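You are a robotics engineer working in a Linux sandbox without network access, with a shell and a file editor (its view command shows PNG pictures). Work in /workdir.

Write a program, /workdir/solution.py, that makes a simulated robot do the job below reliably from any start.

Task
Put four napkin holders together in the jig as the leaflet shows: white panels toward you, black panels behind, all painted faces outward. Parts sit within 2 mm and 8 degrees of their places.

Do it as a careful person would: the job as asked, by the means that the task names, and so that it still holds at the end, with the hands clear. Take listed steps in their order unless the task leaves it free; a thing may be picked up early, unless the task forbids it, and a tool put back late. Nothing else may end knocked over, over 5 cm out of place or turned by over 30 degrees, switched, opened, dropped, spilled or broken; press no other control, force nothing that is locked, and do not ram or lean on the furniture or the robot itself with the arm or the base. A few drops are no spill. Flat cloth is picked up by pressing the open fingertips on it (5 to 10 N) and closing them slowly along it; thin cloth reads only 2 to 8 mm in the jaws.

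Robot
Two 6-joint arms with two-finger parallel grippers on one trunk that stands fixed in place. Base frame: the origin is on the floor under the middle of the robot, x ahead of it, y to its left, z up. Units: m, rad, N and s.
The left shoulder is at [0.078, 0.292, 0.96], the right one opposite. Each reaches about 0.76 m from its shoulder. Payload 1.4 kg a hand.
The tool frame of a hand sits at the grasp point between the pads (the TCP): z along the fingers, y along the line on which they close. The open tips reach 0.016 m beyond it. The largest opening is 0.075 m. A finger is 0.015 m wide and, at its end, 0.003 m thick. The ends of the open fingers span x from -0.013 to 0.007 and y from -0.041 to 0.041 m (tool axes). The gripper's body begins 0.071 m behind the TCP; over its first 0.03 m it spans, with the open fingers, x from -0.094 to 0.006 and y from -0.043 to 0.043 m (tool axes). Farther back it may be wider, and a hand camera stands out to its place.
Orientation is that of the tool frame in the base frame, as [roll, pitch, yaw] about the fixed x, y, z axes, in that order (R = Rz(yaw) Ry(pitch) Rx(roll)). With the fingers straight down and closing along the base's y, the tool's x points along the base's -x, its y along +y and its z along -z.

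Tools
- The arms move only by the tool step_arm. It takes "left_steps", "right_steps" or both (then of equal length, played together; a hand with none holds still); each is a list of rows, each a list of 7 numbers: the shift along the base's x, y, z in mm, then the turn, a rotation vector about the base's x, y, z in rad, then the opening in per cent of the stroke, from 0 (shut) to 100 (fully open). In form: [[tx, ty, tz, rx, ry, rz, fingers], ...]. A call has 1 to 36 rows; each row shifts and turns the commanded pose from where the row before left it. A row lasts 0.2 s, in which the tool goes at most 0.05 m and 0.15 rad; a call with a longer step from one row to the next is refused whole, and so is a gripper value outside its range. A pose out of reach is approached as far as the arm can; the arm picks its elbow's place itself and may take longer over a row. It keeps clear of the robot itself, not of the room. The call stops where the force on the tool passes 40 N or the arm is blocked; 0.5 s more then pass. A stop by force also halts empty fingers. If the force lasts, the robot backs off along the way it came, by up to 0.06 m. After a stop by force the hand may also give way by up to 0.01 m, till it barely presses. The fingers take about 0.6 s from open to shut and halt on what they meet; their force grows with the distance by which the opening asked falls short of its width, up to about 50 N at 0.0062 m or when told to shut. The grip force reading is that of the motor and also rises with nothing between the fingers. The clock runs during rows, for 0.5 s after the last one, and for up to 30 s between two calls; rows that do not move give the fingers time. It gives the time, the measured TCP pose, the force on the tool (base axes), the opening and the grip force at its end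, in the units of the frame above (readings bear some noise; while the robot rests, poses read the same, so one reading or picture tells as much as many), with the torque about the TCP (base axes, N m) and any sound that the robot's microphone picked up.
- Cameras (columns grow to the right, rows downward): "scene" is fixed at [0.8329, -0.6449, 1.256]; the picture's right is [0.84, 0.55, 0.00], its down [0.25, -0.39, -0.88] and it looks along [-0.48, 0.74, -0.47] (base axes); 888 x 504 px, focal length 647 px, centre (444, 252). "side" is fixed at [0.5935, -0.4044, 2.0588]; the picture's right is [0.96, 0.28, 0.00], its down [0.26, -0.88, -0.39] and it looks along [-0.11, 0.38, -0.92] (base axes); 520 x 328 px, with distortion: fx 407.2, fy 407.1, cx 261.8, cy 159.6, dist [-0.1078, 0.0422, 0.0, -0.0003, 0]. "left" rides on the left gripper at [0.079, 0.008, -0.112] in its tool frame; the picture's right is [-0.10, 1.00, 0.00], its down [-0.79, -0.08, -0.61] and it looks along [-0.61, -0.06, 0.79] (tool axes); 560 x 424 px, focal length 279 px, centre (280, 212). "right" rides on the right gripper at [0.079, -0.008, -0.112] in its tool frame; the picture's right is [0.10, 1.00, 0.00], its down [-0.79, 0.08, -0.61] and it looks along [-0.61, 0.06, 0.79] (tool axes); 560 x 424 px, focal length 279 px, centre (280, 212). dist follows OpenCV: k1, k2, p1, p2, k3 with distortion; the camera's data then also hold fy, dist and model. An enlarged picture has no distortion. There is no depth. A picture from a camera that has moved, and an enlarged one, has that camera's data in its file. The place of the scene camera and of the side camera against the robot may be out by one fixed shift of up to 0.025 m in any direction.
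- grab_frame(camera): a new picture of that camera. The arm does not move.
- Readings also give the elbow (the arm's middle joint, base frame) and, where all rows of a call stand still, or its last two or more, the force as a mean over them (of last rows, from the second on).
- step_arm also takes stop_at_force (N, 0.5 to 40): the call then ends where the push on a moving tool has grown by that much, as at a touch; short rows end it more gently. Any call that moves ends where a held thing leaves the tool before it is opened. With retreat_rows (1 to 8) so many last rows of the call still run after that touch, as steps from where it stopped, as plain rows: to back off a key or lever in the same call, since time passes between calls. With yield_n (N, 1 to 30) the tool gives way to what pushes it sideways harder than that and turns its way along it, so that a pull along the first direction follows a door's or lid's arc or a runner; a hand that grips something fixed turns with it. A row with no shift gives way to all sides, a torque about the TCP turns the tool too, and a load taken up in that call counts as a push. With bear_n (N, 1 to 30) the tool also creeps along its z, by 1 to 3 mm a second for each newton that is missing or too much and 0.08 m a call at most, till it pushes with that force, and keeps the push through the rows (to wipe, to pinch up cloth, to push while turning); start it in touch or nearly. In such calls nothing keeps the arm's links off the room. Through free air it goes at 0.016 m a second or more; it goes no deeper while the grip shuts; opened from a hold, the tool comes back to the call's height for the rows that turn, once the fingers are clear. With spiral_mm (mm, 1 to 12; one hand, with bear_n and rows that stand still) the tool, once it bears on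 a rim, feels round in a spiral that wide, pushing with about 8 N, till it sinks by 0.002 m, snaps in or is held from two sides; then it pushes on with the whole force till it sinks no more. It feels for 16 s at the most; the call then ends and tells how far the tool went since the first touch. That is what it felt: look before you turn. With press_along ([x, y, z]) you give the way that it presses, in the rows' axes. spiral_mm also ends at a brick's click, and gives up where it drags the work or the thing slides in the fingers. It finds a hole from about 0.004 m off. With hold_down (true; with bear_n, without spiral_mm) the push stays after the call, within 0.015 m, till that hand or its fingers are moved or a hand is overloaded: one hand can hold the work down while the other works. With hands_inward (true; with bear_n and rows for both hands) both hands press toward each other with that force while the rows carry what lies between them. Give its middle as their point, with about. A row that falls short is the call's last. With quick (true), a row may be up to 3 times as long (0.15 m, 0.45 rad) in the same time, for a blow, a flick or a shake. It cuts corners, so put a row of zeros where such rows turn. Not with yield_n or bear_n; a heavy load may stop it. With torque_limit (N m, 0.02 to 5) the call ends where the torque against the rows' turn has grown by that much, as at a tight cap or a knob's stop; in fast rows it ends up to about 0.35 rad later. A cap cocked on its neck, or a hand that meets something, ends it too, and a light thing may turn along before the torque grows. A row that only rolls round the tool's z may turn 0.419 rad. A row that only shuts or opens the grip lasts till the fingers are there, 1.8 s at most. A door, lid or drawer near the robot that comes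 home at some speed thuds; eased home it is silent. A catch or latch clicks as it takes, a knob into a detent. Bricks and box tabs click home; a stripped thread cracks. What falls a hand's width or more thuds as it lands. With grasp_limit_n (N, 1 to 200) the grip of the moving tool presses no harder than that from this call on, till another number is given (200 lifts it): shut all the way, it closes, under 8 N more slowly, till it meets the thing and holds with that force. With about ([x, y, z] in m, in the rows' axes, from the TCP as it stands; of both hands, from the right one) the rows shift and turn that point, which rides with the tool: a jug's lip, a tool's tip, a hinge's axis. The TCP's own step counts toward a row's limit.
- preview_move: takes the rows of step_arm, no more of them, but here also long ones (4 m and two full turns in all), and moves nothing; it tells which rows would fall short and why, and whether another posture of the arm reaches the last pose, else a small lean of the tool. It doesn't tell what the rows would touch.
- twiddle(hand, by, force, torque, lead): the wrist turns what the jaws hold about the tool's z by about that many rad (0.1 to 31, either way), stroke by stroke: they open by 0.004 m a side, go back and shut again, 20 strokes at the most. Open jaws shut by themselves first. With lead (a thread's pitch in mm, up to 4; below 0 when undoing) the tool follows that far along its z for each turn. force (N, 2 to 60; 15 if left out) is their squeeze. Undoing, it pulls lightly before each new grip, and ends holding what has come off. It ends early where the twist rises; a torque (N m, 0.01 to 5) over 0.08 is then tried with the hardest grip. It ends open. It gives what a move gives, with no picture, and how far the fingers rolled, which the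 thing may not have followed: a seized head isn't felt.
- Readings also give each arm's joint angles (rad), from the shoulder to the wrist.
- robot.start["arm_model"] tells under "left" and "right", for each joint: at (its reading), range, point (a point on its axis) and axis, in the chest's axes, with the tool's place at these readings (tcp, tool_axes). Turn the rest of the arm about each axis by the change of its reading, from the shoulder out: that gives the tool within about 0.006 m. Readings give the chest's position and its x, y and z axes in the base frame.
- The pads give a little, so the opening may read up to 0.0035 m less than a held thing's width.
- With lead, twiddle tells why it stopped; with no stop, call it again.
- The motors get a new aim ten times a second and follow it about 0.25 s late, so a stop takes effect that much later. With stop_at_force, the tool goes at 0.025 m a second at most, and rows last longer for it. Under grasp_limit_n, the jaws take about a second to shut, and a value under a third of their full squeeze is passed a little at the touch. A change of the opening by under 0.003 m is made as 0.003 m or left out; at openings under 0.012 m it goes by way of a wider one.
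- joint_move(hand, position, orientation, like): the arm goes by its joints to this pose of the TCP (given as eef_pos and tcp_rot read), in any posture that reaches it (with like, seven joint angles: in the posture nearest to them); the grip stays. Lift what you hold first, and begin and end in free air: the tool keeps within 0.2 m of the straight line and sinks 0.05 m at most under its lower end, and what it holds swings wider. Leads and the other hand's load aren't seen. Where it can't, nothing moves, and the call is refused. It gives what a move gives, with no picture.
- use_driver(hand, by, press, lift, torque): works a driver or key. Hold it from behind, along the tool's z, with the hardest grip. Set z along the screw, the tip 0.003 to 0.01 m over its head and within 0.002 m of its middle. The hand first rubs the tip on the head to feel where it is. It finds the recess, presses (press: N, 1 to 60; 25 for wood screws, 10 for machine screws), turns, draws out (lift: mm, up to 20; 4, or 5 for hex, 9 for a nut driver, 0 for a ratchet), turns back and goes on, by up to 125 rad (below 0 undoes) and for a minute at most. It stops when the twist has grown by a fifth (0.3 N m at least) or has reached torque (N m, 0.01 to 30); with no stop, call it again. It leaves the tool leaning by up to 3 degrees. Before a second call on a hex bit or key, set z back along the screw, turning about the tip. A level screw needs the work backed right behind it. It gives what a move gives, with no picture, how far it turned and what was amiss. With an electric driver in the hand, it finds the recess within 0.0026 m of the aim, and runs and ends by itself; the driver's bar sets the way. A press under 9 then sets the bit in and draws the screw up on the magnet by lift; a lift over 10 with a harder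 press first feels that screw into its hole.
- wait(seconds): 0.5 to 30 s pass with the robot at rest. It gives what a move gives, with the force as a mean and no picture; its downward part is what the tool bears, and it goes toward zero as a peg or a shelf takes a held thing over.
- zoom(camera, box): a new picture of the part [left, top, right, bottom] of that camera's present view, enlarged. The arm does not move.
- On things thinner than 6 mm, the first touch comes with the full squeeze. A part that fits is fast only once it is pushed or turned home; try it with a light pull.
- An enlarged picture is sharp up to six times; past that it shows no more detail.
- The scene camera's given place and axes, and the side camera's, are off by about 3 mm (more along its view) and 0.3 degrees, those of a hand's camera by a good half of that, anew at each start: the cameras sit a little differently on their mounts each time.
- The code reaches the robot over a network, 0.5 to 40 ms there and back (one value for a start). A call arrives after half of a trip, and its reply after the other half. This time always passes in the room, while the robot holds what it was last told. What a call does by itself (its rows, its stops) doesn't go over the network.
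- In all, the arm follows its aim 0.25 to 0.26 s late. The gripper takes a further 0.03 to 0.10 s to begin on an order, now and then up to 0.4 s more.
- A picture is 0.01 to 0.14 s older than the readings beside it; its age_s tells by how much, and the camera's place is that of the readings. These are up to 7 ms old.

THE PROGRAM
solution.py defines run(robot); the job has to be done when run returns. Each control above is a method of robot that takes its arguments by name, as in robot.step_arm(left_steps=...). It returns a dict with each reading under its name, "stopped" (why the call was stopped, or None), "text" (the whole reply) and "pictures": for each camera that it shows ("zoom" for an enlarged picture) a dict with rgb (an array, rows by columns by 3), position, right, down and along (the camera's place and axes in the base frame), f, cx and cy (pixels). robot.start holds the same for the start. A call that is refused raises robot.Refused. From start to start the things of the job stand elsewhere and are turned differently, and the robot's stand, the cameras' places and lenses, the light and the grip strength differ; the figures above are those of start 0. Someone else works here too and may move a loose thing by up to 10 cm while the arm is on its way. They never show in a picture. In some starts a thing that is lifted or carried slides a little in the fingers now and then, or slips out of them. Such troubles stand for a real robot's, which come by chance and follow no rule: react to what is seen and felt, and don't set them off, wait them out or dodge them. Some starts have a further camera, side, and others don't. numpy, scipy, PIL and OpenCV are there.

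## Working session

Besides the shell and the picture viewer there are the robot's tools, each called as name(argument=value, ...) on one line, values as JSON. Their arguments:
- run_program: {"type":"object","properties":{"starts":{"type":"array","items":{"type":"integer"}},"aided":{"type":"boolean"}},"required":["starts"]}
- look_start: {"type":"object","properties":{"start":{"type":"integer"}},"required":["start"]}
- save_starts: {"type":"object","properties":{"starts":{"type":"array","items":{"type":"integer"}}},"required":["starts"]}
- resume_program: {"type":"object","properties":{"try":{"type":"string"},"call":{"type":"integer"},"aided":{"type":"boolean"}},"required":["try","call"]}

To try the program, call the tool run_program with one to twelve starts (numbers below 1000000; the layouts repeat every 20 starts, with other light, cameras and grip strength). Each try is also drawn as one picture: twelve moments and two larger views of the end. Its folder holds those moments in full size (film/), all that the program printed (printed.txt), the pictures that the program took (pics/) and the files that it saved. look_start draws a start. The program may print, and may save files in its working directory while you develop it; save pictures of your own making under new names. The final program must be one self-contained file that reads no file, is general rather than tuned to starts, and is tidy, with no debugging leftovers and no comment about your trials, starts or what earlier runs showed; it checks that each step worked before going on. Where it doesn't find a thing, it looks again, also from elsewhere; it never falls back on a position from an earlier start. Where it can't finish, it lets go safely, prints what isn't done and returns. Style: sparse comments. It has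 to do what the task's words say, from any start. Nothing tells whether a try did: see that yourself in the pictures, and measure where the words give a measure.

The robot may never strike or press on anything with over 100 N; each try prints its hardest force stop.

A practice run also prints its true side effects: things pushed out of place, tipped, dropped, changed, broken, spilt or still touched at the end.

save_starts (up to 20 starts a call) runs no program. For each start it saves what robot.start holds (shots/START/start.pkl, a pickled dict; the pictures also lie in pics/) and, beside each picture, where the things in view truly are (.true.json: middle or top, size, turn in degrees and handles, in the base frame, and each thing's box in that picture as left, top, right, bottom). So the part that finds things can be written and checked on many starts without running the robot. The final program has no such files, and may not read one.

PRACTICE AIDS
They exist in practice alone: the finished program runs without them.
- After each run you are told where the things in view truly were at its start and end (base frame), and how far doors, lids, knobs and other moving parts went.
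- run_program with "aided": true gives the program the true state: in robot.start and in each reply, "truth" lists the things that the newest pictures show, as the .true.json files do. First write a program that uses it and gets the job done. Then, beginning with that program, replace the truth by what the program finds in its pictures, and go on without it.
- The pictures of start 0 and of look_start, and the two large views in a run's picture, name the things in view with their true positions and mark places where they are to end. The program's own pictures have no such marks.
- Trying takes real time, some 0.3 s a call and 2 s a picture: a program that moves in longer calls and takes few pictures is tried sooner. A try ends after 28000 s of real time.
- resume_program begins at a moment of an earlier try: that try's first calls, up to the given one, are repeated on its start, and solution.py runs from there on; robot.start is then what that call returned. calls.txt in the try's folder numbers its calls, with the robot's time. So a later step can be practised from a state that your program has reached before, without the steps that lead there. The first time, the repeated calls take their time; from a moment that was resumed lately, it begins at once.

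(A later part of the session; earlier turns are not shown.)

```bash
cd /workdir && ls && wc -l parts/* dev/*.py && cat dev/build.sh && cat parts/a_head.py parts/b_shapes.py
```

```text
dev
parts
pics
runs
shots
solution.py
start0
tmp
v
    85 parts/a_head.py
   168 parts/b_shapes.py
   237 parts/c_vision.py
   339 parts/d_arm.py
   317 parts/e_cell.py
   283 parts/f_plan.py
   415 parts/g_job.py
    79 dev/ba.py
    75 dev/debug.py
     5 dev/ed.py
    61 dev/ex_base.py
    33 dev/kcal.py
    23 dev/kin0.py
    18 dev/lay.py
    22 dev/lib.py
    14 dev/main_b.py
     4 dev/main_survey.py
    13 dev/main_t.py
    24 dev/main_x.py
    14 dev/mklay.py
    20 dev/mkworld.py
    59 dev/mock.py
    44 dev/model0.py
    13 dev/mont.py
     9 dev/ov.py
    15 dev/rect.py
    18 dev/t1.py
    16 dev/t2.py
     6 dev/t_bases.py
    30 dev/t_cap.py
    54 dev/t_dims.py
    19 dev/t_dims2.py
    16 dev/t_drag.py
    27 dev/t_err.py
    23 dev/t_far.py
     8 dev/t_meet.py
    34 dev/t_plan.py
    22 dev/t_prev.py
    22 dev/t_prev2.py
     4 dev/t_q.py
    10 dev/t_self.py
    12 dev/t_station.py
    15 dev/t_tray.py
     9 dev/t_view.py
    44 dev/tips.py
  2778 total
#!/bin/bash
# dev/build.sh [main [checkpoint.pkl]] -> dev build with logging; no argument: final build
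cd /workdir
if [ -z "$1" ]; then cat parts/*.py > solution.py; else
cat parts/*.py dev/debug.py dev/$1.py > solution.py
python3 -c "
import sys,zlib,base64
print('STATE=%r'%(base64.b64encode(zlib.compress(open(sys.argv[1],'rb').read())).decode() if len(sys.argv)>1 else ''))" $2 >> solution.py; fi
python3 -c "import ast;ast.parse(open('solution.py').read())"
"""Assemble four napkin holders in their jig.

Everything is planned in the station frame: origin on the table under the jig's middle,
x along the panels, y away from the robot, z up.
"""
import contextlib
import functools
import itertools
import math

import cv2
import numpy as np
from scipy.ndimage import gaussian_filter1d, maximum_filter1d
from scipy.sparse.csgraph import dijkstra
from scipy.spatial import ConvexHull
from scipy.spatial.transform import Rotation

MM = 0.001
DEG = math.pi / 180
inv = np.linalg.inv
norm = np.linalg.norm
random = np.random.default_rng(0)


class Setback(Exception):
    """A step did not work out."""


# ---------------------------------------------------------------- poses

def pose(position=(0, 0, 0), turn=(0, 0, 0)):
    T = np.eye(4)
    T[:3, :3] = Rotation.from_rotvec(turn).as_matrix()
    T[:3, 3] = position
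    return T


def shift(x=0.0, y=0.0, z=0.0):
    T = np.zeros(np.broadcast(x, y, z).shape + (4, 4)) + np.eye(4)
    T[..., 0, 3], T[..., 1, 3], T[..., 2, 3] = x, y, z
    return T


def rot(axis, angle):
    i, j = {"x": (1, 2), "y": (2, 0), "z": (0, 1)}[axis]
    T = np.zeros(np.shape(angle) + (4, 4)) + np.eye(4)
    T[..., i, i] = T[..., j, j] = np.cos(angle)
    T[..., j, i], T[..., i, j] = np.sin(angle), -np.sin(angle)
    return T


def carry(T, points):
    if T.ndim == 2:
        return np.asarray(points) @ T[:3, :3].T + T[:3, 3]
    return np.asarray(points) @ T[:, :3, :3].transpose(0, 2, 1) + T[:, None, :3, 3]


def nudged(T, step):
    """T shifted by step[:3] and turned about its own origin by step[3:], in the outer axes."""
    out = pose(T[:3, 3] + step[:3], step[3:])
    out[:3, :3] = out[:3, :3] @ T[:3, :3]
    return out


def gap(A, B):
    """The step that nudges A into B."""
    return np.r_[B[:3, 3] - A[:3, 3], Rotation.from_matrix(B[:3, :3] @ A[:3, :3].T).as_rotvec()]


def amiss(A, B):
    """One length for how far two poses differ."""
    step = gap(A, B)
    return norm(step[:3]) + 0.04 * norm(step[3:])


def spread(shift_mm, turn_deg, frame=np.eye(4)):
    """Covariance of a nudge, from standard deviations along the frame's axes."""
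    sigma = np.r_[np.ones(3) * shift_mm * MM, np.ones(3) * turn_deg * DEG]
    axes = np.kron(np.eye(2), frame[:3, :3])
    return axes @ np.diag(sigma ** 2) @ axes.T


def grid(*ticks):
    """All combinations of the ticks, one array for each."""
    return np.array(np.meshgrid(*ticks, indexing="ij"), float).reshape(len(ticks), -1)

# ---------------------------------------------------------------- shapes

GREEN, GREY, CHAR = (92, 142, 102), (112, 112, 117), (24, 20, 16)
WOOD, HOLLOW, RAW, RIM = (226, 186, 108), (192, 152, 86), (165, 125, 62), (52, 37, 27)
WHITE, SLOT, PAPER, METAL = (235, 230, 215), (45, 40, 32), (225, 222, 210), (50, 48, 45)
PAINT = {"white": (175, 168, 148), "black": (34, 31, 28)}


class Solid:
    """A convex solid: corners, face planes with their colours, and edges (corner, corner, face, face)."""

    def __init__(self, corners, normals, colours, edges=()):
        self.corners, self.normals, self.offsets = corners, normals, (normals @ corners.T).max(1)
        self.colours, self.edges = np.float32(colours), np.array(edges, int)
        self.low, self.high = corners.min(0), corners.max(0)
        self.marking = (self.high - self.low).min() < 0.1 * MM


class Body:
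    def __init__(self, solids, T=None, rides=False):
        self.solids, self.T, self.rides = solids, np.eye(4) if T is None else T, rides
        self.corners = np.vstack([solid.corners for solid in solids])


def prism(ring, low, high, top, side, bottom=None, frame=np.eye(4), top_ring=None):
    """A solid over an anticlockwise outline, in millimetres."""
    n = len(ring)
    lower, upper = np.c_[ring, np.full(n, low)], np.c_[top_ring or ring, np.full(n, high)]
    run = np.roll(lower, -1, axis=0) - lower
    outward = np.cross(run, upper - lower)
    outward = outward / norm(outward, axis=1)[:, None]
    normals = np.vstack([outward, [0, 0, -1], [0, 0, 1]]) @ frame[:3, :3].T
    edges = []
    for i in np.flatnonzero(norm(run, axis=1) > 2.8):
        j = (i + 1) % n
        edges.append((n + i, n + j, i, n + 1))
        if high - low > 0.5 and not top_ring:
            edges.append((i, j, i, n))
        if high - low > 0.5 and outward[i] @ outward[i - 1] < 0.5:
            edges.append((i, n + i, i, (i - 1) % n))
    return Solid(carry(frame, np.vstack([lower, upper]) * MM), normals, [side] * n + [bottom or side, top], edges)


def oblong(x0, x1, y0, y1, radii=(0, 0, 0, 0)):
    ring = []
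    for k, (x, y) in enumerate([(x1, y1), (x0, y1), (x0, y0), (x1, y0)]):
        r, diagonal = radii[k], (k + 0.5) * math.pi / 2
        cx, cy = x - r * np.sign(math.cos(diagonal)), y - r * np.sign(math.sin(diagonal))
        turns = (k + np.linspace(0, 1, 6 if r else 1)) * math.pi / 2
        ring += [(cx + r * math.cos(a), cy + r * math.sin(a)) for a in turns]
    return ring


def mirrors(ring):
    """An outline and its mirror images in both axes."""
    return [[(sx * x, sy * y) for x, y in ring][::sx * sy] for sx in (1, -1) for sy in (1, -1)]


def hull(*boxes):
    """The convex hull of boxes, each given by its x, y and z values in millimetres."""
    corners = np.vstack([grid(*box).T for box in boxes]) * MM
    shell = ConvexHull(corners)
    normals = np.unique(shell.equations[:, :3].round(6), axis=0)
    return Solid(corners[shell.vertices], normals, [METAL] * len(normals))


def moved(solid, T):
    return Solid(carry(T, solid.corners), solid.normals @ T[:3, :3].T, solid.colours, solid.edges)


def skin(solid, spacing):
    """Points along the edges and face diagonals of a solid."""
    faces = ConvexHull(solid.corners).simplices
    pairs = {tuple(sorted(pair)) for face in faces for pair in itertools.combinations(face, 2)}
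    lines = [np.linspace(*solid.corners[[a, b]], 2 + int(norm(solid.corners[a] - solid.corners[b]) / spacing))[1:-1]
             for a, b in sorted(pairs)]
    return np.vstack([solid.corners] + lines)


def station_solids():
    solids = [prism(oblong(-135, 135, -95, 95, [7] * 4), 0, 12.2, HOLLOW, CHAR)]
    rims = [oblong(-13.5, 13.5, -95, 95), oblong(-47, 47, -20.5, 20.5), *mirrors(oblong(-47, 47, 71.5, 95))[:2],
            *mirrors(oblong(81, 135, 71.5, 95, (7, 0, 0, 0))), *mirrors(oblong(81, 135, -20.5, 20.5))[::2],
            *mirrors(oblong(114.5, 135, -71.5, 71.5))[::2]]
    solids += [prism(ring, 12.2, 16, WOOD, CHAR) for ring in rims]
    solids += [prism(ring, 0, 18.9, GREY, CHAR) for ring in mirrors(oblong(167.5, 292.5, -90, 90, [5] * 4))[::2]]
    solids += [prism(ring, 18.9, 18.92, SLOT, SLOT) for y in (24, 72)
               for ring in mirrors(oblong(179, 281, y - 1.6, y + 1.6))]
    solids += [prism(ring, 0, 3, GREY, CHAR) for ring in mirrors(oblong(330, 420, -85, 85, [3] * 4))[::2]]
    solids += [prism(ring, 3, 14.9, GREY, CHAR) for x in (332, 412) for ring in mirrors(oblong(x, x + 6, -83, 83))[::2]]
    return solids


def base_solids():
    """Origin in the middle of the painted top."""
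    slots = [prism(ring, z, z + 0.02, SLOT, SLOT, frame=frame) for z, frame in ((0, np.eye(4)), (5.1, rot("x", math.pi)))
             for ring in mirrors(oblong(18.85, 37.15, 18.5, 21.5))]
    return [prism(oblong(-50, 50, -25.1, 25.1), -5.1, 0, WHITE, CHAR, RAW)] + slots


def panel_solids(colour):
    """Origin in the middle of the lower edge, painted face towards -y."""
    upright = rot("x", 90 * DEG)
    tabs = [prism(oblong(x - 9, x + 9, -5.1, 0), -1.45, 1.45, RAW, RAW, RAW, upright) for x in (-28, 28)]
    return [prism(oblong(-50, 50, 0, 68.9, (8, 8, 0, 0)), -1.45, 1.45, PAINT[colour], RIM, RAW, upright)] + tabs


def leaflet_solids(half_width=210):
    """Origin in the middle of the front foot."""
    sideways = rot("z", 90 * DEG) @ rot("x", 90 * DEG)
    wedge = prism([(0, 0), (193, 0), (134, 265)], -half_width, half_width, GREEN, PAPER, GREEN, sideways)
    wedge.edges = wedge.edges[np.any(wedge.edges[:, 2:] == 2, axis=1)]
    return [wedge]


def fingertip_solids(opening):
    half = opening / MM / 2 + 0.2
    roots, ends = oblong(-23, 6, half + 0.2, half + 6.3), oblong(-5.3, 5.6, half, half + 3.1)
    return [prism(root, -4, 16, METAL, METAL, top_ring=end) for root, end in zip(mirrors(roots)[:2], mirrors(ends))]


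@functools.cache
def finger_solids(opening):
    solids = []
    for side in (1, -1):
        tip, neck, waist, heel, plate = ((xs, side * (opening / MM / 2 + np.array([0, thick])), zs) for xs, thick, zs in [
            ((-6.5, 5.6), 3.2, 16), ((-27, 6.5), 8, -6), ((-47, 7), 24, -24), ((-60, 7), 34, -36),
            ((-93, 7), 34, (-42, -60))])
        solids += [hull(tip, neck), hull(neck, waist), hull(waist, heel, plate)]
    return solids


SHAPES = {"base": base_solids(), "white": panel_solids("white"), "black": panel_solids("black")}
SKINS = {kind: np.vstack([skin(solid, 25 * MM) for solid in solids if not solid.marking]) for kind, solids in SHAPES.items()}
# The middles of the painted and the raw face, z outward.
FACES = {"base": [np.eye(4), shift(z=-0.0055) @ rot("x", math.pi)],
         "white": [shift(0, side * 0.00145, 0.0345) @ rot("x", -side * 90 * DEG) for side in (-1, 1)]}
FACES["black"] = FACES["white"]
PALM = [hull(((-95, 7), (-44, 44), (-60, -101))), hull(((-80, -8), (-36, 36), (-101, -166))),
        hull(((76, 106), (-22, 22), (-112, -144))), hull(((-8, 80), (-16, 16), (-118, -140)))]
LINKS = [hull(((-35, 35), (-48, 48), (-40, 298))),
         hull(((-35, 35), (-40, 40), (-35, 35)), (-85, (-30, 30), (-10, 40)), ((-32, 32), (-36, 36), (220, 284))),
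         hull(((-32, 32), (-40, 40), (-106, -42)), ((-90, 34), (-34, 34), (-32, 32)))]
TRUNK = [hull(((-100, 125), (-390, 390), (-105, -41))), hull(((-35, 35), (-35, 35), (-41, 900))),
         hull(((-90, 90), (-90, 90), (-900, -105)))]


def clearance(points, margins, bodies, enough=20 * MM):
    """For each row of points, the least room to the table and the bodies beyond the points' margins."""
    flat, need = points.reshape(-1, 3), np.broadcast_to(margins, points.shape[:2]).ravel()
    room = np.minimum(flat[:, 2] - need, enough)
    x, y, z = np.ascontiguousarray(flat.T)
    reach = need.max() + enough
    for body in bodies:
        corners = carry(body.T, body.corners)
        low, high = corners.min(0) - reach, corners.max(0) + reach
        near = np.flatnonzero((z < high[2]) & (x > low[0]) & (x < high[0]) & (y > low[1]) & (y < high[1]) & (z > low[2]))
        local = carry(inv(body.T), flat[near])
        for solid in body.solids:
            if len(near) and not solid.marking:
                beyond = np.maximum(np.maximum(solid.low - local, local - solid.high), 0)
                outside = np.sqrt(np.einsum("nk,nk->n", beyond, beyond))
                close = np.flatnonzero(outside < reach)
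                distance = (local[close] @ solid.normals.T - solid.offsets).max(1)
                distance = np.where(outside[close] > 0, np.maximum(distance, outside[close]), distance)
                room[near[close]] = np.minimum(room[near[close]], distance - need[near[close]])
    return room.reshape(points.shape[:2]).min(1)
```

```bash
cd /workdir && cat parts/c_vision.py parts/d_arm.py
```

```text
# ---------------------------------------------------------------- fitting shapes to pictures

HUES = np.float32(2.2 * np.eye(3) - 0.5)


class View:
    """A picture, its lens and the camera's pose."""

    def __init__(self, picture):
        self.rgb = np.ascontiguousarray(picture["rgb"][..., :3], np.float32)
        self.size = np.array(self.rgb.shape[1::-1])
        self.f = picture["f"]
        self.centre = np.array([picture["cx"], picture["cy"]]) - 0.5
        axes = np.array([picture[k] for k in ("right", "down", "along")]).T
        self.stated = pose(picture["position"], Rotation.from_matrix(axes).as_rotvec())
        self.T = self.stated
        self.covers = []

    def project(self, points):
        local = (np.asarray(points) - self.T[:3, 3]) @ self.T[:3, :3]
        depth = local[..., 2]
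        return self.centre + self.f * local[..., :2] / np.maximum(depth, 1e-3)[..., None], depth

    def rays(self, pixels):
        flat = (pixels - self.centre) / self.f
        return flat @ self.T[:3, :2].T + self.T[:3, 2]

    def box(self, points, least=100):
        """The part of the picture, in its own proportions, that holds these points."""
        pixels = np.clip(self.project(points)[0], 0, self.size)
        extent = self.size * np.clip((np.ptp(pixels, axis=0) / self.size).max() * 1.15, least / self.size[0], 1)
        corner = np.clip((pixels.min(0) + pixels.max(0) - extent) / 2, 0, self.size - extent)
        return np.r_[corner, corner + extent]

    def holds(self, pixels, margin=0):
        return np.all((pixels >= margin) & (pixels <= self.size - 1 - margin), axis=-1)

    def sample(self, pixels, blur=0.0):
        image = cv2.GaussianBlur(self.rgb, (0, 0), blur) if blur else self.rgb
        return cv2.remap(image, pixels.astype(np.float32), None, cv2.INTER_LINEAR, borderMode=cv2.BORDER_REPLICATE)

    def cast(self, pixels, bodies):
        """Depth, colour and index of the body that each pixel meets first."""
        flat = pixels.reshape(-1, 2)
        rays = self.rays(flat)
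        depth = np.where(rays[:, 2] < 0, self.T[2, 3] / np.maximum(-rays[:, 2], 1e-9), 1e9)
        colour = np.tile(np.float32(GREEN), (len(flat), 1))
        owner = np.full(len(flat), -1)
        for index, body in enumerate(bodies):
            eye = carry(inv(body.T), self.T[:3, 3])
            for solid in body.solids:
                corners, ahead = self.project(carry(body.T, solid.corners))
                if ahead.max() <= 0:
                    continue
                near = np.arange(len(flat))
                if ahead.min() > 1e-3:
                    low, high = corners.min(0), corners.max(0)
                    if np.any(high < -50) or np.any(low > self.size + 50):
                        continue
                    x, y = flat.T
                    near = np.flatnonzero((x >= low[0]) & (x <= high[0]) & (y >= low[1]) & (y <= high[1]))
                slope = rays[near] @ (body.T[:3, :3] @ solid.normals.T)
                reach = (solid.offsets - solid.normals @ eye) / np.where(slope == 0, 1e-12, slope)
                entry = np.where(slope < 0, reach, -np.inf)
                first = entry.max(1)
                hit = (first > 0) & (first < depth[near]) & (first <= np.where(slope >= 0, reach, np.inf).min(1))
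                depth[near[hit]] = first[hit]
                colour[near[hit]] = solid.colours[entry[hit].argmax(1)]
                owner[near[hit]] = index
        shape = pixels.shape[:-1]
        return depth.reshape(shape), colour.reshape(*shape, 3), owner.reshape(shape)

    def shows(self, points, bodies, slack=1 * MM):
        pixels, depth = self.project(points)
        free = self.cast(pixels, bodies + self.covers)[0] > depth - slack
        return free & self.holds(pixels) & (depth > 0.02)


def outline(view, body, spacing):
    """Points on the edges of a body that face the camera, and the edges' directions."""
    points, tangents = [np.zeros((0, 3))], [np.zeros((0, 3))]
    eye = carry(inv(body.T), view.T[:3, 3])
    for solid in body.solids:
        if not len(solid.edges):
            continue
        facing = solid.normals @ eye > solid.offsets
        edges = solid.edges[facing[solid.edges[:, 2]] | facing[solid.edges[:, 3]]]
        corners = carry(body.T, solid.corners)
        pixels, depth = view.project(corners)
        for a, b in edges[:, :2]:
            length = min(norm(pixels[a] - pixels[b]), 3000)
            if max(depth[a], depth[b]) > 0.02 and length > 7:
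                count = max(1, round(length / spacing))
                share = (np.arange(count) + 0.5) / count
                points.append(corners[a] + share[:, None] * (corners[b] - corners[a]))
                tangents.append(np.tile(corners[b] - corners[a], (count, 1)))
    return np.vstack(points), np.vstack(tangents)


class Edges:
    """Visible edge points of some bodies, with how well the picture matches at each sideways slip."""

    def __init__(self, view, targets, scene, reach, spacing=9):
        self.view = view
        step = max(0.5, reach / 20)
        found = [outline(view, body, spacing) for body in targets]
        points, tangents = (np.vstack(part) for part in zip(*found))
        seen = view.shows(points, scene, 0.4 * MM) & view.holds(view.project(points)[0], 5)
        points, tangents = points[seen], tangents[seen]
        pixels = view.project(points)[0]
        along = view.project(points + 1e-4 * tangents / norm(tangents, axis=1)[:, None])[0] - pixels
        along /= norm(along, axis=1)[:, None] + 1e-12
        across = along[:, ::-1] * [1, -1]

        window = np.hanning(18)[1:-1]
        line = pixels[:, None] + across[:, None] * (np.arange(-8, 9) * step)[:, None]
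        _, colour, owner = view.cast(line, scene + view.covers)
        expected = np.diff(gaussian_filter1d(colour @ HUES, 1.6, axis=1, mode="nearest"), axis=1)
        power = np.einsum("nkc,k->n", expected ** 2, window)
        keep = (power > 150) & np.all(owner < len(scene), axis=1)
        self.points, self.pixels, self.across = points[keep], pixels[keep], across[keep]

        count = int(np.ceil(reach / step))
        self.step, self.slips = step, np.arange(-count, count + 1) * step
        self.match = self.strength = np.zeros((0, len(self.slips)))
        if not keep.any():
            return
        line = self.pixels[:, None] + self.across[:, None] * (np.arange(-8 - count, 9 + count) * step)[:, None]
        sideways = along[keep][:, None] * 2
        profile = view.sample(np.vstack([line - sideways, line, line + sideways]), 1.2 * step)
        profile = np.diff(profile.reshape(3, *line.shape[:2], 3).mean(0) @ HUES, axis=1)
        frames = np.lib.stride_tricks.sliding_window_view(profile, 16, axis=1)
        unit = expected[keep] * window[:, None] / np.sqrt(power[keep])[:, None, None]
        self.strength = np.einsum("nsck,nkc->ns", frames, unit)
        energy = np.einsum("nsck,k->ns", frames ** 2, window)
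        self.match = self.strength / np.sqrt(energy + 12 + 0.02 * power[keep, None])

    def jacobian(self, pivot):
        """Sideways slip of each point, in pixels, for a nudge about the pivot."""
        view = self.view
        depth = view.project(self.points)[1]
        axial = np.einsum("nk,nk->n", self.across, self.pixels - view.centre)
        pull = (view.f * self.across @ view.T[:3, :2].T - axial[:, None] * view.T[:3, 2]) / depth[:, None]
        return np.hstack([pull, np.cross(self.points - pivot, pull)])

    def peaks(self):
        """The best slip of each point and its weight."""
        middle = self.strength[:, 1:-1]
        summit = (middle >= self.strength[:, :-2]) & (middle > self.strength[:, 2:])
        merit = np.where(summit, self.match[:, 1:-1] - 0.2 * (self.slips[1:-1] / self.slips[-1]) ** 2, -1)
        best = merit.argmax(1) + 1
        rows = np.arange(len(best))
        low, top, high = (self.strength[rows, best + k] for k in (-1, 0, 1))
        fine = np.clip(0.5 * (high - low) / np.maximum(2 * top - low - high, 1e-9), -0.5, 0.5)
        weight = np.clip((self.match[rows, best] - 0.4) / 0.4, 0, 1) * summit[rows, best - 1]
        return self.slips[best] + fine * self.step, weight


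def vote(sets, pivot, prior):
    """The nudge within the prior that most edge points agree on."""
    root = np.linalg.cholesky(prior + 1e-14 * np.eye(6))
    J = np.vstack([e.jacobian(pivot) / e.step for e in sets]) @ root
    table = np.vstack([np.clip(e.match, 0, None) ** 2 for e in sets])
    table = np.pad(table, ((0, 0), (1, 1)))
    pick = np.linspace(0, len(J) - 1, min(len(J), 300)).astype(int)
    J, table = np.float32(J[pick]), table[pick]
    _, gains, axes = np.linalg.svd(J / math.sqrt(len(J)), full_matrices=False)
    middles = np.arange(len(J)) * table.shape[1] + table.shape[1] // 2

    def best(tries, width, count):
        wide = np.float32(gaussian_filter1d(maximum_filter1d(table, width, axis=1), width / 3, axis=1))
        slips = np.clip(np.rint(np.float32(tries) @ J.T), -(table.shape[1] // 2), table.shape[1] // 2)
        score = wide.ravel()[slips.astype(np.int32) + middles].mean(1) - 0.002 * (tries ** 2).sum(1)
        return tries[np.argsort(-score)[:count]]

    count = int(np.clip(40 * np.prod(np.maximum(gains, 1)), 1000, 20000))
    tries = best(random.normal(size=(count, 6)) * np.minimum(1.3, gains) @ axes, 5, 60)
    for width in (5, 5, 3, 3, 3, 3, 1, 1, 1):
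        jitter = random.normal(size=(15 * len(tries), 6)) * np.minimum(0.7, 0.25 * (width + 0.5) / gains) @ axes
        tries = best(np.vstack([tries, np.repeat(tries, 15, axis=0) + jitter]), width, 20 + 8 * width)
    return root @ tries[0]


class Fit:
    """Outcome of a fit: how many of the visible edge points agree, and what they pin down."""

    def __init__(self, count=0, total=0, information=None):
        self.count, self.total, self.share, self.information = count, total, count / max(total, 1), information


def fit(views, targets, scene, mover, put, prior, spacing):
    """Align the targets' edges with the pictures by giving the mover, a body or a view, new poses through put."""
    start, sense = mover.T, -1 if mover in views else 1
    sets = [Edges(view, targets, scene, 2, 2 * spacing) for view in views]
    J = np.vstack([e.jacobian(start[:3, 3]) for e in sets])
    if len(J) < 6:
        return Fit()
    doubt = np.percentile(np.sqrt(np.einsum("ni,ij,nj->n", J, prior, J)), 80)
    for scale in (1, 0.3):
        if doubt * scale > (1.5 if scale == 1 else 2.5):
            sets = [Edges(view, targets, scene, np.clip(3 * doubt * scale, 8, 70), 1.3 * spacing) for view in views]
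            if sum(len(e.points) for e in sets) < 6:
                return Fit()
            put(nudged(mover.T, sense * vote(sets, mover.T[:3, 3], prior * scale ** 2)))
    stiffness = inv(prior)
    for reach in (8, 5, 3) if doubt > 6 else (5, 3):
        sets = [Edges(view, targets, scene, reach, spacing) for view in views]
        J = sense * np.vstack([e.jacobian(mover.T[:3, 3]) for e in sets])
        if len(J) < 6:
            return Fit()
        slip, merit = (np.concatenate(part) for part in zip(*(e.peaks() for e in sets)))
        step = np.zeros(6)
        for width in np.geomspace(reach / 2, 0.5, 8):
            weight = merit / (1 + ((slip - J @ step) / width) ** 2) ** 2
            weight /= 0.5 ** 2 + weight.sum() * 0.06 ** 2
            information = J.T @ (J * weight[:, None])
            step = np.linalg.solve(information + stiffness, J.T @ (weight * slip) - stiffness @ gap(start, mover.T))
        put(nudged(mover.T, step))
    good = (abs(slip - J @ step) < np.maximum(1.0, 0.2 * MM * norm(J[:, :3], axis=1))) & (merit > 0.3)
    return Fit(good.sum(), len(good), information)


def fit_body(views, body, scene, prior):
    scene = scene if body in scene else scene + [body]
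    return fit(views, [body], scene, body, lambda T: setattr(body, "T", T), prior, 6)


def fit_camera(view, targets, scene, prior):
    """Correct the camera's pose. What rides with the camera goes along."""
    def put(T):
        for cover in view.covers:
            if cover.rides:
                cover.T = T @ inv(view.T) @ cover.T
        view.T = T

    return fit([view], targets, scene, view, put, prior, 9)

# ---------------------------------------------------------------- the arms

SHOULDER, UPPER, FORE, LINK, FLANGE = 0.02, 0.264, 0.25224, 0.074, shift(0.044, 0, 0.1662)
LOWEST = np.array([-2.0, -1.45, 0.22, -1.22, -1.45, -1.99])
HIGHEST = np.array([2.0, 1.98, 2.72, 1.72, 1.45, 1.99])
LEVERS = np.array([0.5, 0.5, 0.4, 0.25, 0.2, 0.12])
STROKE = 0.075
TRANSIT = 12 * MM
PALM_SKIN = np.vstack([skin(solid, 30 * MM) for solid in PALM])
LINK_SKINS = [skin(solid, 60 * MM) for solid in LINKS]
FINGER_SKIN = np.vstack([skin(solid, step * MM) for solid, step in zip(finger_solids(0), (9, 16, 30))])


def forward(q):
    """Frames of upper arm, forearm, wrist and tool, from the arm's root."""
    swing, lift, elbow, pitch, yaw, roll = np.moveaxis(q, -1, 0)
    upper = rot("z", swing) @ shift(SHOULDER) @ rot("y", lift)
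    fore = upper @ shift(z=UPPER) @ rot("y", elbow)
    wrist = fore @ shift(z=FORE) @ rot("y", pitch) @ shift(z=LINK)
    return upper, fore, wrist, wrist @ rot("x", yaw) @ rot("z", roll) @ FLANGE


def inverse(T):
    """Joint angles for tool poses; out of reach the elbow comes out negative."""
    x, y, z = np.moveaxis((T @ inv(FLANGE))[..., :3, 3], -1, 0)
    swing = np.arctan2(y, x)
    M = rot("z", -swing) @ T
    tip = np.arctan2(M[..., 0, 2], M[..., 2, 2]) % (2 * math.pi)
    out, up = np.hypot(x, y) - SHOULDER - LINK * np.sin(tip), z - LINK * np.cos(tip)
    cosine = (out ** 2 + up ** 2 - UPPER ** 2 - FORE ** 2) / (2 * UPPER * FORE)
    elbow = np.arccos(np.clip(cosine, -1, 1)) + np.minimum(1 - cosine, 0)
    lift = np.arctan2(out, up) - np.arctan2(FORE * np.sin(elbow), UPPER + FORE * np.cos(elbow))
    yaw, roll = -np.arcsin(np.clip(M[..., 1, 2], -1, 1)), np.arctan2(M[..., 1, 0], M[..., 1, 1])
    return np.stack([swing, lift, elbow, tip - lift - elbow, yaw, roll], -1)


def leeway(q):
    """How far joint angles are from their nearest limit."""
    return np.minimum(q - LOWEST, HIGHEST - q).min(-1)


def hand_skin(opening):
    """Points on a hand, and the room that each needs: least at the fingertips."""
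    finger = FINGER_SKIN + [0, opening / 2, 0]
    points = np.vstack([finger, finger * [1, -1, 1], PALM_SKIN])
    return points, np.clip(0.09 * (15 * MM - points[:, 2]), 0, 8 * MM)


def damped(step):
    """A correction with its small parts cut down, since each move scatters by about as much."""
    return step * (1 - 0.45 * np.exp(-(step / np.repeat([2.5 * MM, 0.6 * DEG], 3)) ** 2))


class Rig:
    """Kalman filter for where the station stands and how each arm differs from its readings.

    Each arm has joint offsets, sag under its own weight, play that changes as it moves, and a tool offset.
    """
    PLAY = np.array([0.2, 0.15, 0.2, 0.25, 0.3, 0.3]) * DEG
    BACKLASH = np.array([0.15, 0.03, 0.03, 0.05, 0.3, 0.15]) * DEG

    def __init__(self, station, rough):
        arm = np.r_[[2.2 * DEG] * 6, [0.8 * DEG] * 3, self.PLAY, [1 * MM] * 3, [0.2 * DEG] * 3]
        self.station, self.state = station, np.zeros(48)
        place, turn = (25 * MM, 3 * DEG) if rough else (13 * MM, 0.5 * DEG)
        self.cov = np.diag(np.r_[place, place, 2 * MM, 0.05 * DEG, 0.05 * DEG, turn, arm, arm] ** 2)

    def floor(self, state=None):
        """The robot's base frame, seen from the station."""
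        return inv(nudged(self.station, (self.state if state is None else state)[:6]))

    @staticmethod
    def slant(q, own):
        lift, fore, tip = (np.sin(q[..., 1:k].sum(-1)) for k in (2, 3, 4))
        loads = np.stack([0.6 * lift + 0.4 * fore, fore, tip], -1)
        return own[:6] + own[9:15] + (loads * own[6:9]) @ np.eye(6)[1:4]

    def frames(self, arm, q, state=None):
        own = (self.state if state is None else state)[arm.block]
        root = self.floor(state) @ arm.root
        *links, tool = (root @ T for T in forward(q + self.slant(q, own)))
        return *links, tool @ pose(own[15:18], own[18:])

    def joints(self, arm, tool):
        own = self.state[arm.block]
        q = inverse(inv(self.floor() @ arm.root) @ tool @ inv(pose(own[15:18], own[18:])))
        reading = q - self.slant(q - self.slant(q, own), own)
        reading[..., 2] = np.where(q[..., 2] > 0.1, reading[..., 2], np.minimum(q[..., 2], reading[..., 2]))
        return reading

    def moved(self, arm, change):
        play = np.arange(9, 15) + arm.block.start
        keep = np.ones(len(self.state))
        keep[play] = np.exp(-abs(change) / 0.4 - norm(change) / 2)
        self.state *= keep
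        self.cov *= np.outer(keep, keep)
        self.cov[play, play] += (1 - keep[play] ** 2) * self.PLAY ** 2 + np.minimum(abs(change), self.BACKLASH) ** 2

    def sensitivity(self, arm):
        """How the hand camera's pose depends on the state."""
        def camera(state):
            return self.frames(arm, arm.q, state)[-1] @ arm.mount

        H, plain = np.zeros((6, len(self.state))), camera(0 * self.state)
        for k in np.r_[:6, arm.block]:
            H[:, k] = gap(plain, camera(1e-5 * np.eye(len(self.state))[k])) / 1e-5
        return H

    def loosened(self, arm, angle):
        play, cov = np.arange(9, 15) + arm.block.start, self.cov.copy()
        cov[play, play] += angle ** 2
        return cov

    def absorb(self, arm, cov, H, camera, information):
        gain = cov @ H.T @ inv(np.eye(6) + information @ H @ cov @ H.T) @ information
        before = self.state
        for _ in range(4):
            self.state = before + gain @ (gap(arm.tool @ arm.mount, camera) + H @ (self.state - before))
        cov = cov - gain @ H @ cov
        self.cov = (cov + cov.T) / 2


class Arm:
    def __init__(self, cell, side):
        self.cell, self.robot, self.side = cell, cell.robot, side
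        sign = 1 if side == "left" else -1
        self.block = slice(6, 27) if side == "left" else slice(27, 48)
        self.root = cell.chest @ shift(0.06, 0.3 * sign)
        self.rest = np.array([0.35 * sign, -0.2, 1.5, 1.6, 0, 0])
        self.read(self.robot.start)
        self.lens = View(self.robot.start["pictures"][side])
        self.mount = inv(self.reading) @ self.lens.stated
        self.asked, self.calibrated = STROKE, False
        self.load = self.grasp = self.width = None

    def read(self, reply):
        turn = Rotation.from_euler("xyz", reply[self.side + "_tcp_rot"]).as_rotvec()
        self.reading = pose(reply[self.side + "_eef_pos"], turn)
        self.q = inverse(inv(self.root) @ self.reading)
        self.opening = reply[self.side + "_opening"]

    @property
    def tool(self):
        return self.cell.rig.frames(self, self.q)[-1]

    @property
    def cargo(self):
        return None if self.load is None else carry(inv(self.grasp), self.load.skin)

    def joints(self, tool):
        return self.cell.rig.joints(self, tool)

    def bodies(self, q=None):
        *links, tool = self.cell.rig.frames(self, self.q if q is None else q)
        return [Body(finger_solids(round(self.opening, 3)) + PALM, tool)] + [Body([s], T) for s, T in zip(LINKS, links)]

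    def room(self, q, bodies, opening=None, cargo=None):
        """Clearance of the arm at each of these joint angles. Cargo is points that ride with the tool."""
        *links, tool = self.cell.rig.frames(self, q)
        points, margins = hand_skin(self.opening if opening is None else opening)
        if cargo is not None:
            points, margins = np.vstack([points, cargo]), np.r_[margins, np.zeros(len(cargo))]
        limbs = np.hstack([carry(T, points) for T, points in zip(links[1:], LINK_SKINS[1:])])
        room = clearance(np.hstack([carry(tool, points), limbs]), np.r_[margins, [8 * MM] * limbs.shape[1]], bodies)
        for solid, T in zip(LINKS[:2], links):
            local = carry(inv(T) @ tool, points[points[:, 2] > -0.146][::2])
            room = np.minimum(room, 2 * TRANSIT + 4 * (local @ solid.normals.T - solid.offsets).max(2).min(1))
        return room

    # -- moving

    def step(self, rows, **options):
        rows = [[*map(float, row[:3] / MM), *map(float, row[3:]), 100 * (self.asked / STROKE)] for row in np.array(rows)]
        for k in range(0, len(rows), 36):
            reply = self.robot.step_arm(**{self.side + "_steps": rows[k:k + 36]}, **options)
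            self.cell.note(reply)
            if reply["stopped"]:
                return reply["stopped"]
        return None

    def grip(self, opening):
        before, self.asked = self.asked, min(opening, STROKE)
        if self.asked != before:
            self.step(np.zeros((3, 6)))

    def follow(self, tools, pace, **options):
        """Shift and turn the commanded pose as from each of these tool poses to the next."""
        readings, rows = self.root @ forward(self.joints(np.array(tools)))[-1], []
        for change in map(gap, readings, readings[1:]):
            count = 1 + int(max(norm(change[:3]) / pace, norm(change[3:]) / min(12 * pace, 0.08)))
            rows += [change / count] * count
        return self.step(rows, **options)

    def move(self, goal, pace=15 * MM, **options):
        return self.follow([self.tool, goal], pace, **options)

    def steer(self, goal, look, near, tries=4, **options):
        """Move and look in turns till the tool is near its goal."""
        for _ in range(tries):
            stopped = self.move(nudged(self.tool, damped(gap(self.tool, goal()))), **options)
            if look:
                look()
            if stopped or amiss(self.tool, goal()) < near:
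                break

    def sweep(self, q):
        """Go straight in joint space, easing in and out."""
        change = q - self.q
        count = 2 + int(max(abs(change) @ LEVERS / 0.04, abs(change).sum() / 0.1))
        shares = np.linspace(0, 1, count + 1)
        shares -= 0.4 * np.sin(2 * math.pi * shares) / (2 * math.pi)
        readings = self.root @ forward(self.q + shares[:, None] * change)[-1]
        return self.step(list(map(gap, readings, readings[1:])))

    def route(self, goal):
        """Joint angles to pass on a free way to the goal, or None."""
        cargo, bodies = self.cargo, self.cell.obstacles(self)
        ends = self.room(np.array([self.q, goal]), bodies, cargo=cargo)

        def free(a, b):
            line = np.linspace(a, b, 2 + int(abs(b - a) @ LEVERS / 0.015))
            need = np.full(len(line), TRANSIT)
            for q, room in zip((self.q, goal), ends):
                need = np.minimum(need, room - 1 * MM + 0.1 * abs(line - q) @ LEVERS)
            return np.all(self.room(line, bodies, cargo=cargo) >= need)

        if free(self.q, goal):
            return [goal]
        for scatter in (0.12, 0.3, 0.6):
            mix = np.clip(random.uniform(-0.3, 1.3, (200, 1)), 0, 1)
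            vias = self.q + mix * (goal - self.q) + scatter * (random.normal(size=(200, 6)) - [0, 1, 0, 0, 0, 0])
            vias = vias[leeway(vias) > 0]
            nodes = np.vstack([self.q, goal, vias[self.room(vias, bodies, cargo=cargo) > 1.5 * TRANSIT][:50]])
            lengths = norm((nodes[:, None] - nodes) * LEVERS, axis=2) + 0.05
            lengths[0, 1] = lengths[1, 0] = np.inf
            sound = set()
            for _ in range(120):
                before = dijkstra(lengths, indices=1, return_predecessors=True)[1]
                if before[0] < 0:
                    break
                way = [0]
                while way[-1] != 1:
                    way.append(before[way[-1]])
                for a, b in zip(way, way[1:]):
                    if (a, b) not in sound and not free(nodes[a], nodes[b]):
                        lengths[a, b] = lengths[b, a] = np.inf
                        break
                    sound.add((a, b))
                else:
                    return nodes[way[1:]]
        return None

    def travel(self, goal, way=None):
        way = self.route(goal) if way is None else way
        if way is None:
            raise Setback(f"no free way for the {self.side} arm")
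        for q in way:
            stopped = self.sweep(q)
            if stopped:
                raise Setback(f"the {self.side} arm was stopped on its way: {stopped}")
        if abs(goal - self.q) @ LEVERS > 8 * MM:
            self.sweep(goal)

    def park(self):
        if abs(self.rest - self.q) @ LEVERS > 0.04:
            self.travel(self.rest)

    # -- looking

    def place_view(self, view):
        tool = self.tool
        view.T = tool @ self.mount
        view.covers = [Body(finger_solids(round(self.opening, 3)) + PALM[:1], tool, rides=True)] + self.other.bodies()
        return view

    def shoot(self, box=None):
        return self.place_view(self.cell.shoot(self.side, box))

    def frame(self, points, least=100):
        self.lens.T = self.tool @ self.mount
        return self.lens.box(points, least)

    def calibrate(self):
        """Find the fingertips in the hand's own picture, and from them how the camera is mounted."""
        view = self.shoot([170, 120, 390, 280])
        view.covers = []
        tips = Body(fingertip_solids(self.opening), self.tool)
        result = fit_body([view], tips, self.cell.scene(), spread(2.2, 0.05))
        if result.share > 0.7 and result.count > 40:
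            self.mount, self.calibrated = inv(tips.T) @ view.T, True
            self.cell.rig.cov = self.cell.rig.loosened(self, 0.5 * DEG)

    def locate(self, box=None):
        """Take a picture and correct the arm's place by the station's edges in it."""
        cell, rig, view = self.cell, self.cell.rig, self.shoot(box)
        H = rig.sensitivity(self)
        for doubt in (0.03 * DEG, 0.7 * DEG, 1.5 * DEG):
            cov = rig.loosened(self, doubt)
            self.place_view(view).covers += [Body(arm.load.solids, arm.load.T, arm is self) for arm in cell.arms if arm.load]
            result = fit_camera(view, [cell.station], cell.scene(), H @ cov @ H.T + spread(0.3, 0.06))
            unsure = np.trace((H @ cov @ H.T)[:3, :3]) > (12 * MM) ** 2
            view.placed = result.share > 0.55 and result.count > (170 if unsure else 40)
            if view.placed:
                rig.absorb(self, cov, H, view.T, result.information)
                cell.sync()
            if view.placed or result.total < 80:
                break
        return self.place_view(view)

    def viewpoints(self, target, span=(0.18, 0.3), facing=(0, 0, 1), bodies=()):
        """Joint angles from which the camera has a clear sight of the target points, best first."""
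        count, middle = 6000, np.mean(target, axis=0)
        away = facing + random.normal(size=(count, 3)) * random.uniform(0.1, 0.8, (count, 1))
        away /= norm(away, axis=1)[:, None]
        distance = span[0] + (span[1] - span[0]) * random.exponential(0.6, count)
        eye = middle + away * distance[:, None]
        camera = shift(*eye.T) @ rot("z", np.arctan2(away[:, 1], away[:, 0])) @ rot("y", np.arccos(away[:, 2]) - math.pi)
        camera = camera @ rot("z", random.uniform(-math.pi, math.pi, count)) @ rot("x", -0.38)
        q = self.joints(camera @ inv(self.mount))
        cost = (2 * (1 - away @ facing) + 6 * np.maximum(distance - span[1], 0) + distance
                + 0.4 * abs(q - self.q) @ LEVERS + 0.1 * abs(q[:, 4]))
        order = [k for k in np.argsort(cost) if leeway(q[k]) > 0.05]
        obstacles = self.cell.obstacles(self) + list(bodies)
        for batch in np.array_split(order, len(order) // 100 + 1) if order else []:
            for k, room in zip(batch, self.room(q[batch], obstacles, cargo=self.cargo)):
                sight = np.linspace(eye[k], target, 40)[:-2].reshape(1, -1, 3)
                if room > 1.6 * TRANSIT and away[k] @ facing > 0.3 and clearance(sight, 0, obstacles, 1 * MM)[0] > 0:
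                    yield q[k]

    def face(self, target, **wishes):
        """Go where the target points are in sight, and look."""
        draws = itertools.chain.from_iterable(self.viewpoints(target, **wishes) for _ in range(6))
        for q in itertools.islice(draws, 5):
            way = self.route(q)
            if way is not None:
                self.travel(q, way)
                return self.locate()
        raise Setback(f"the {self.side} hand has no view of it")
```

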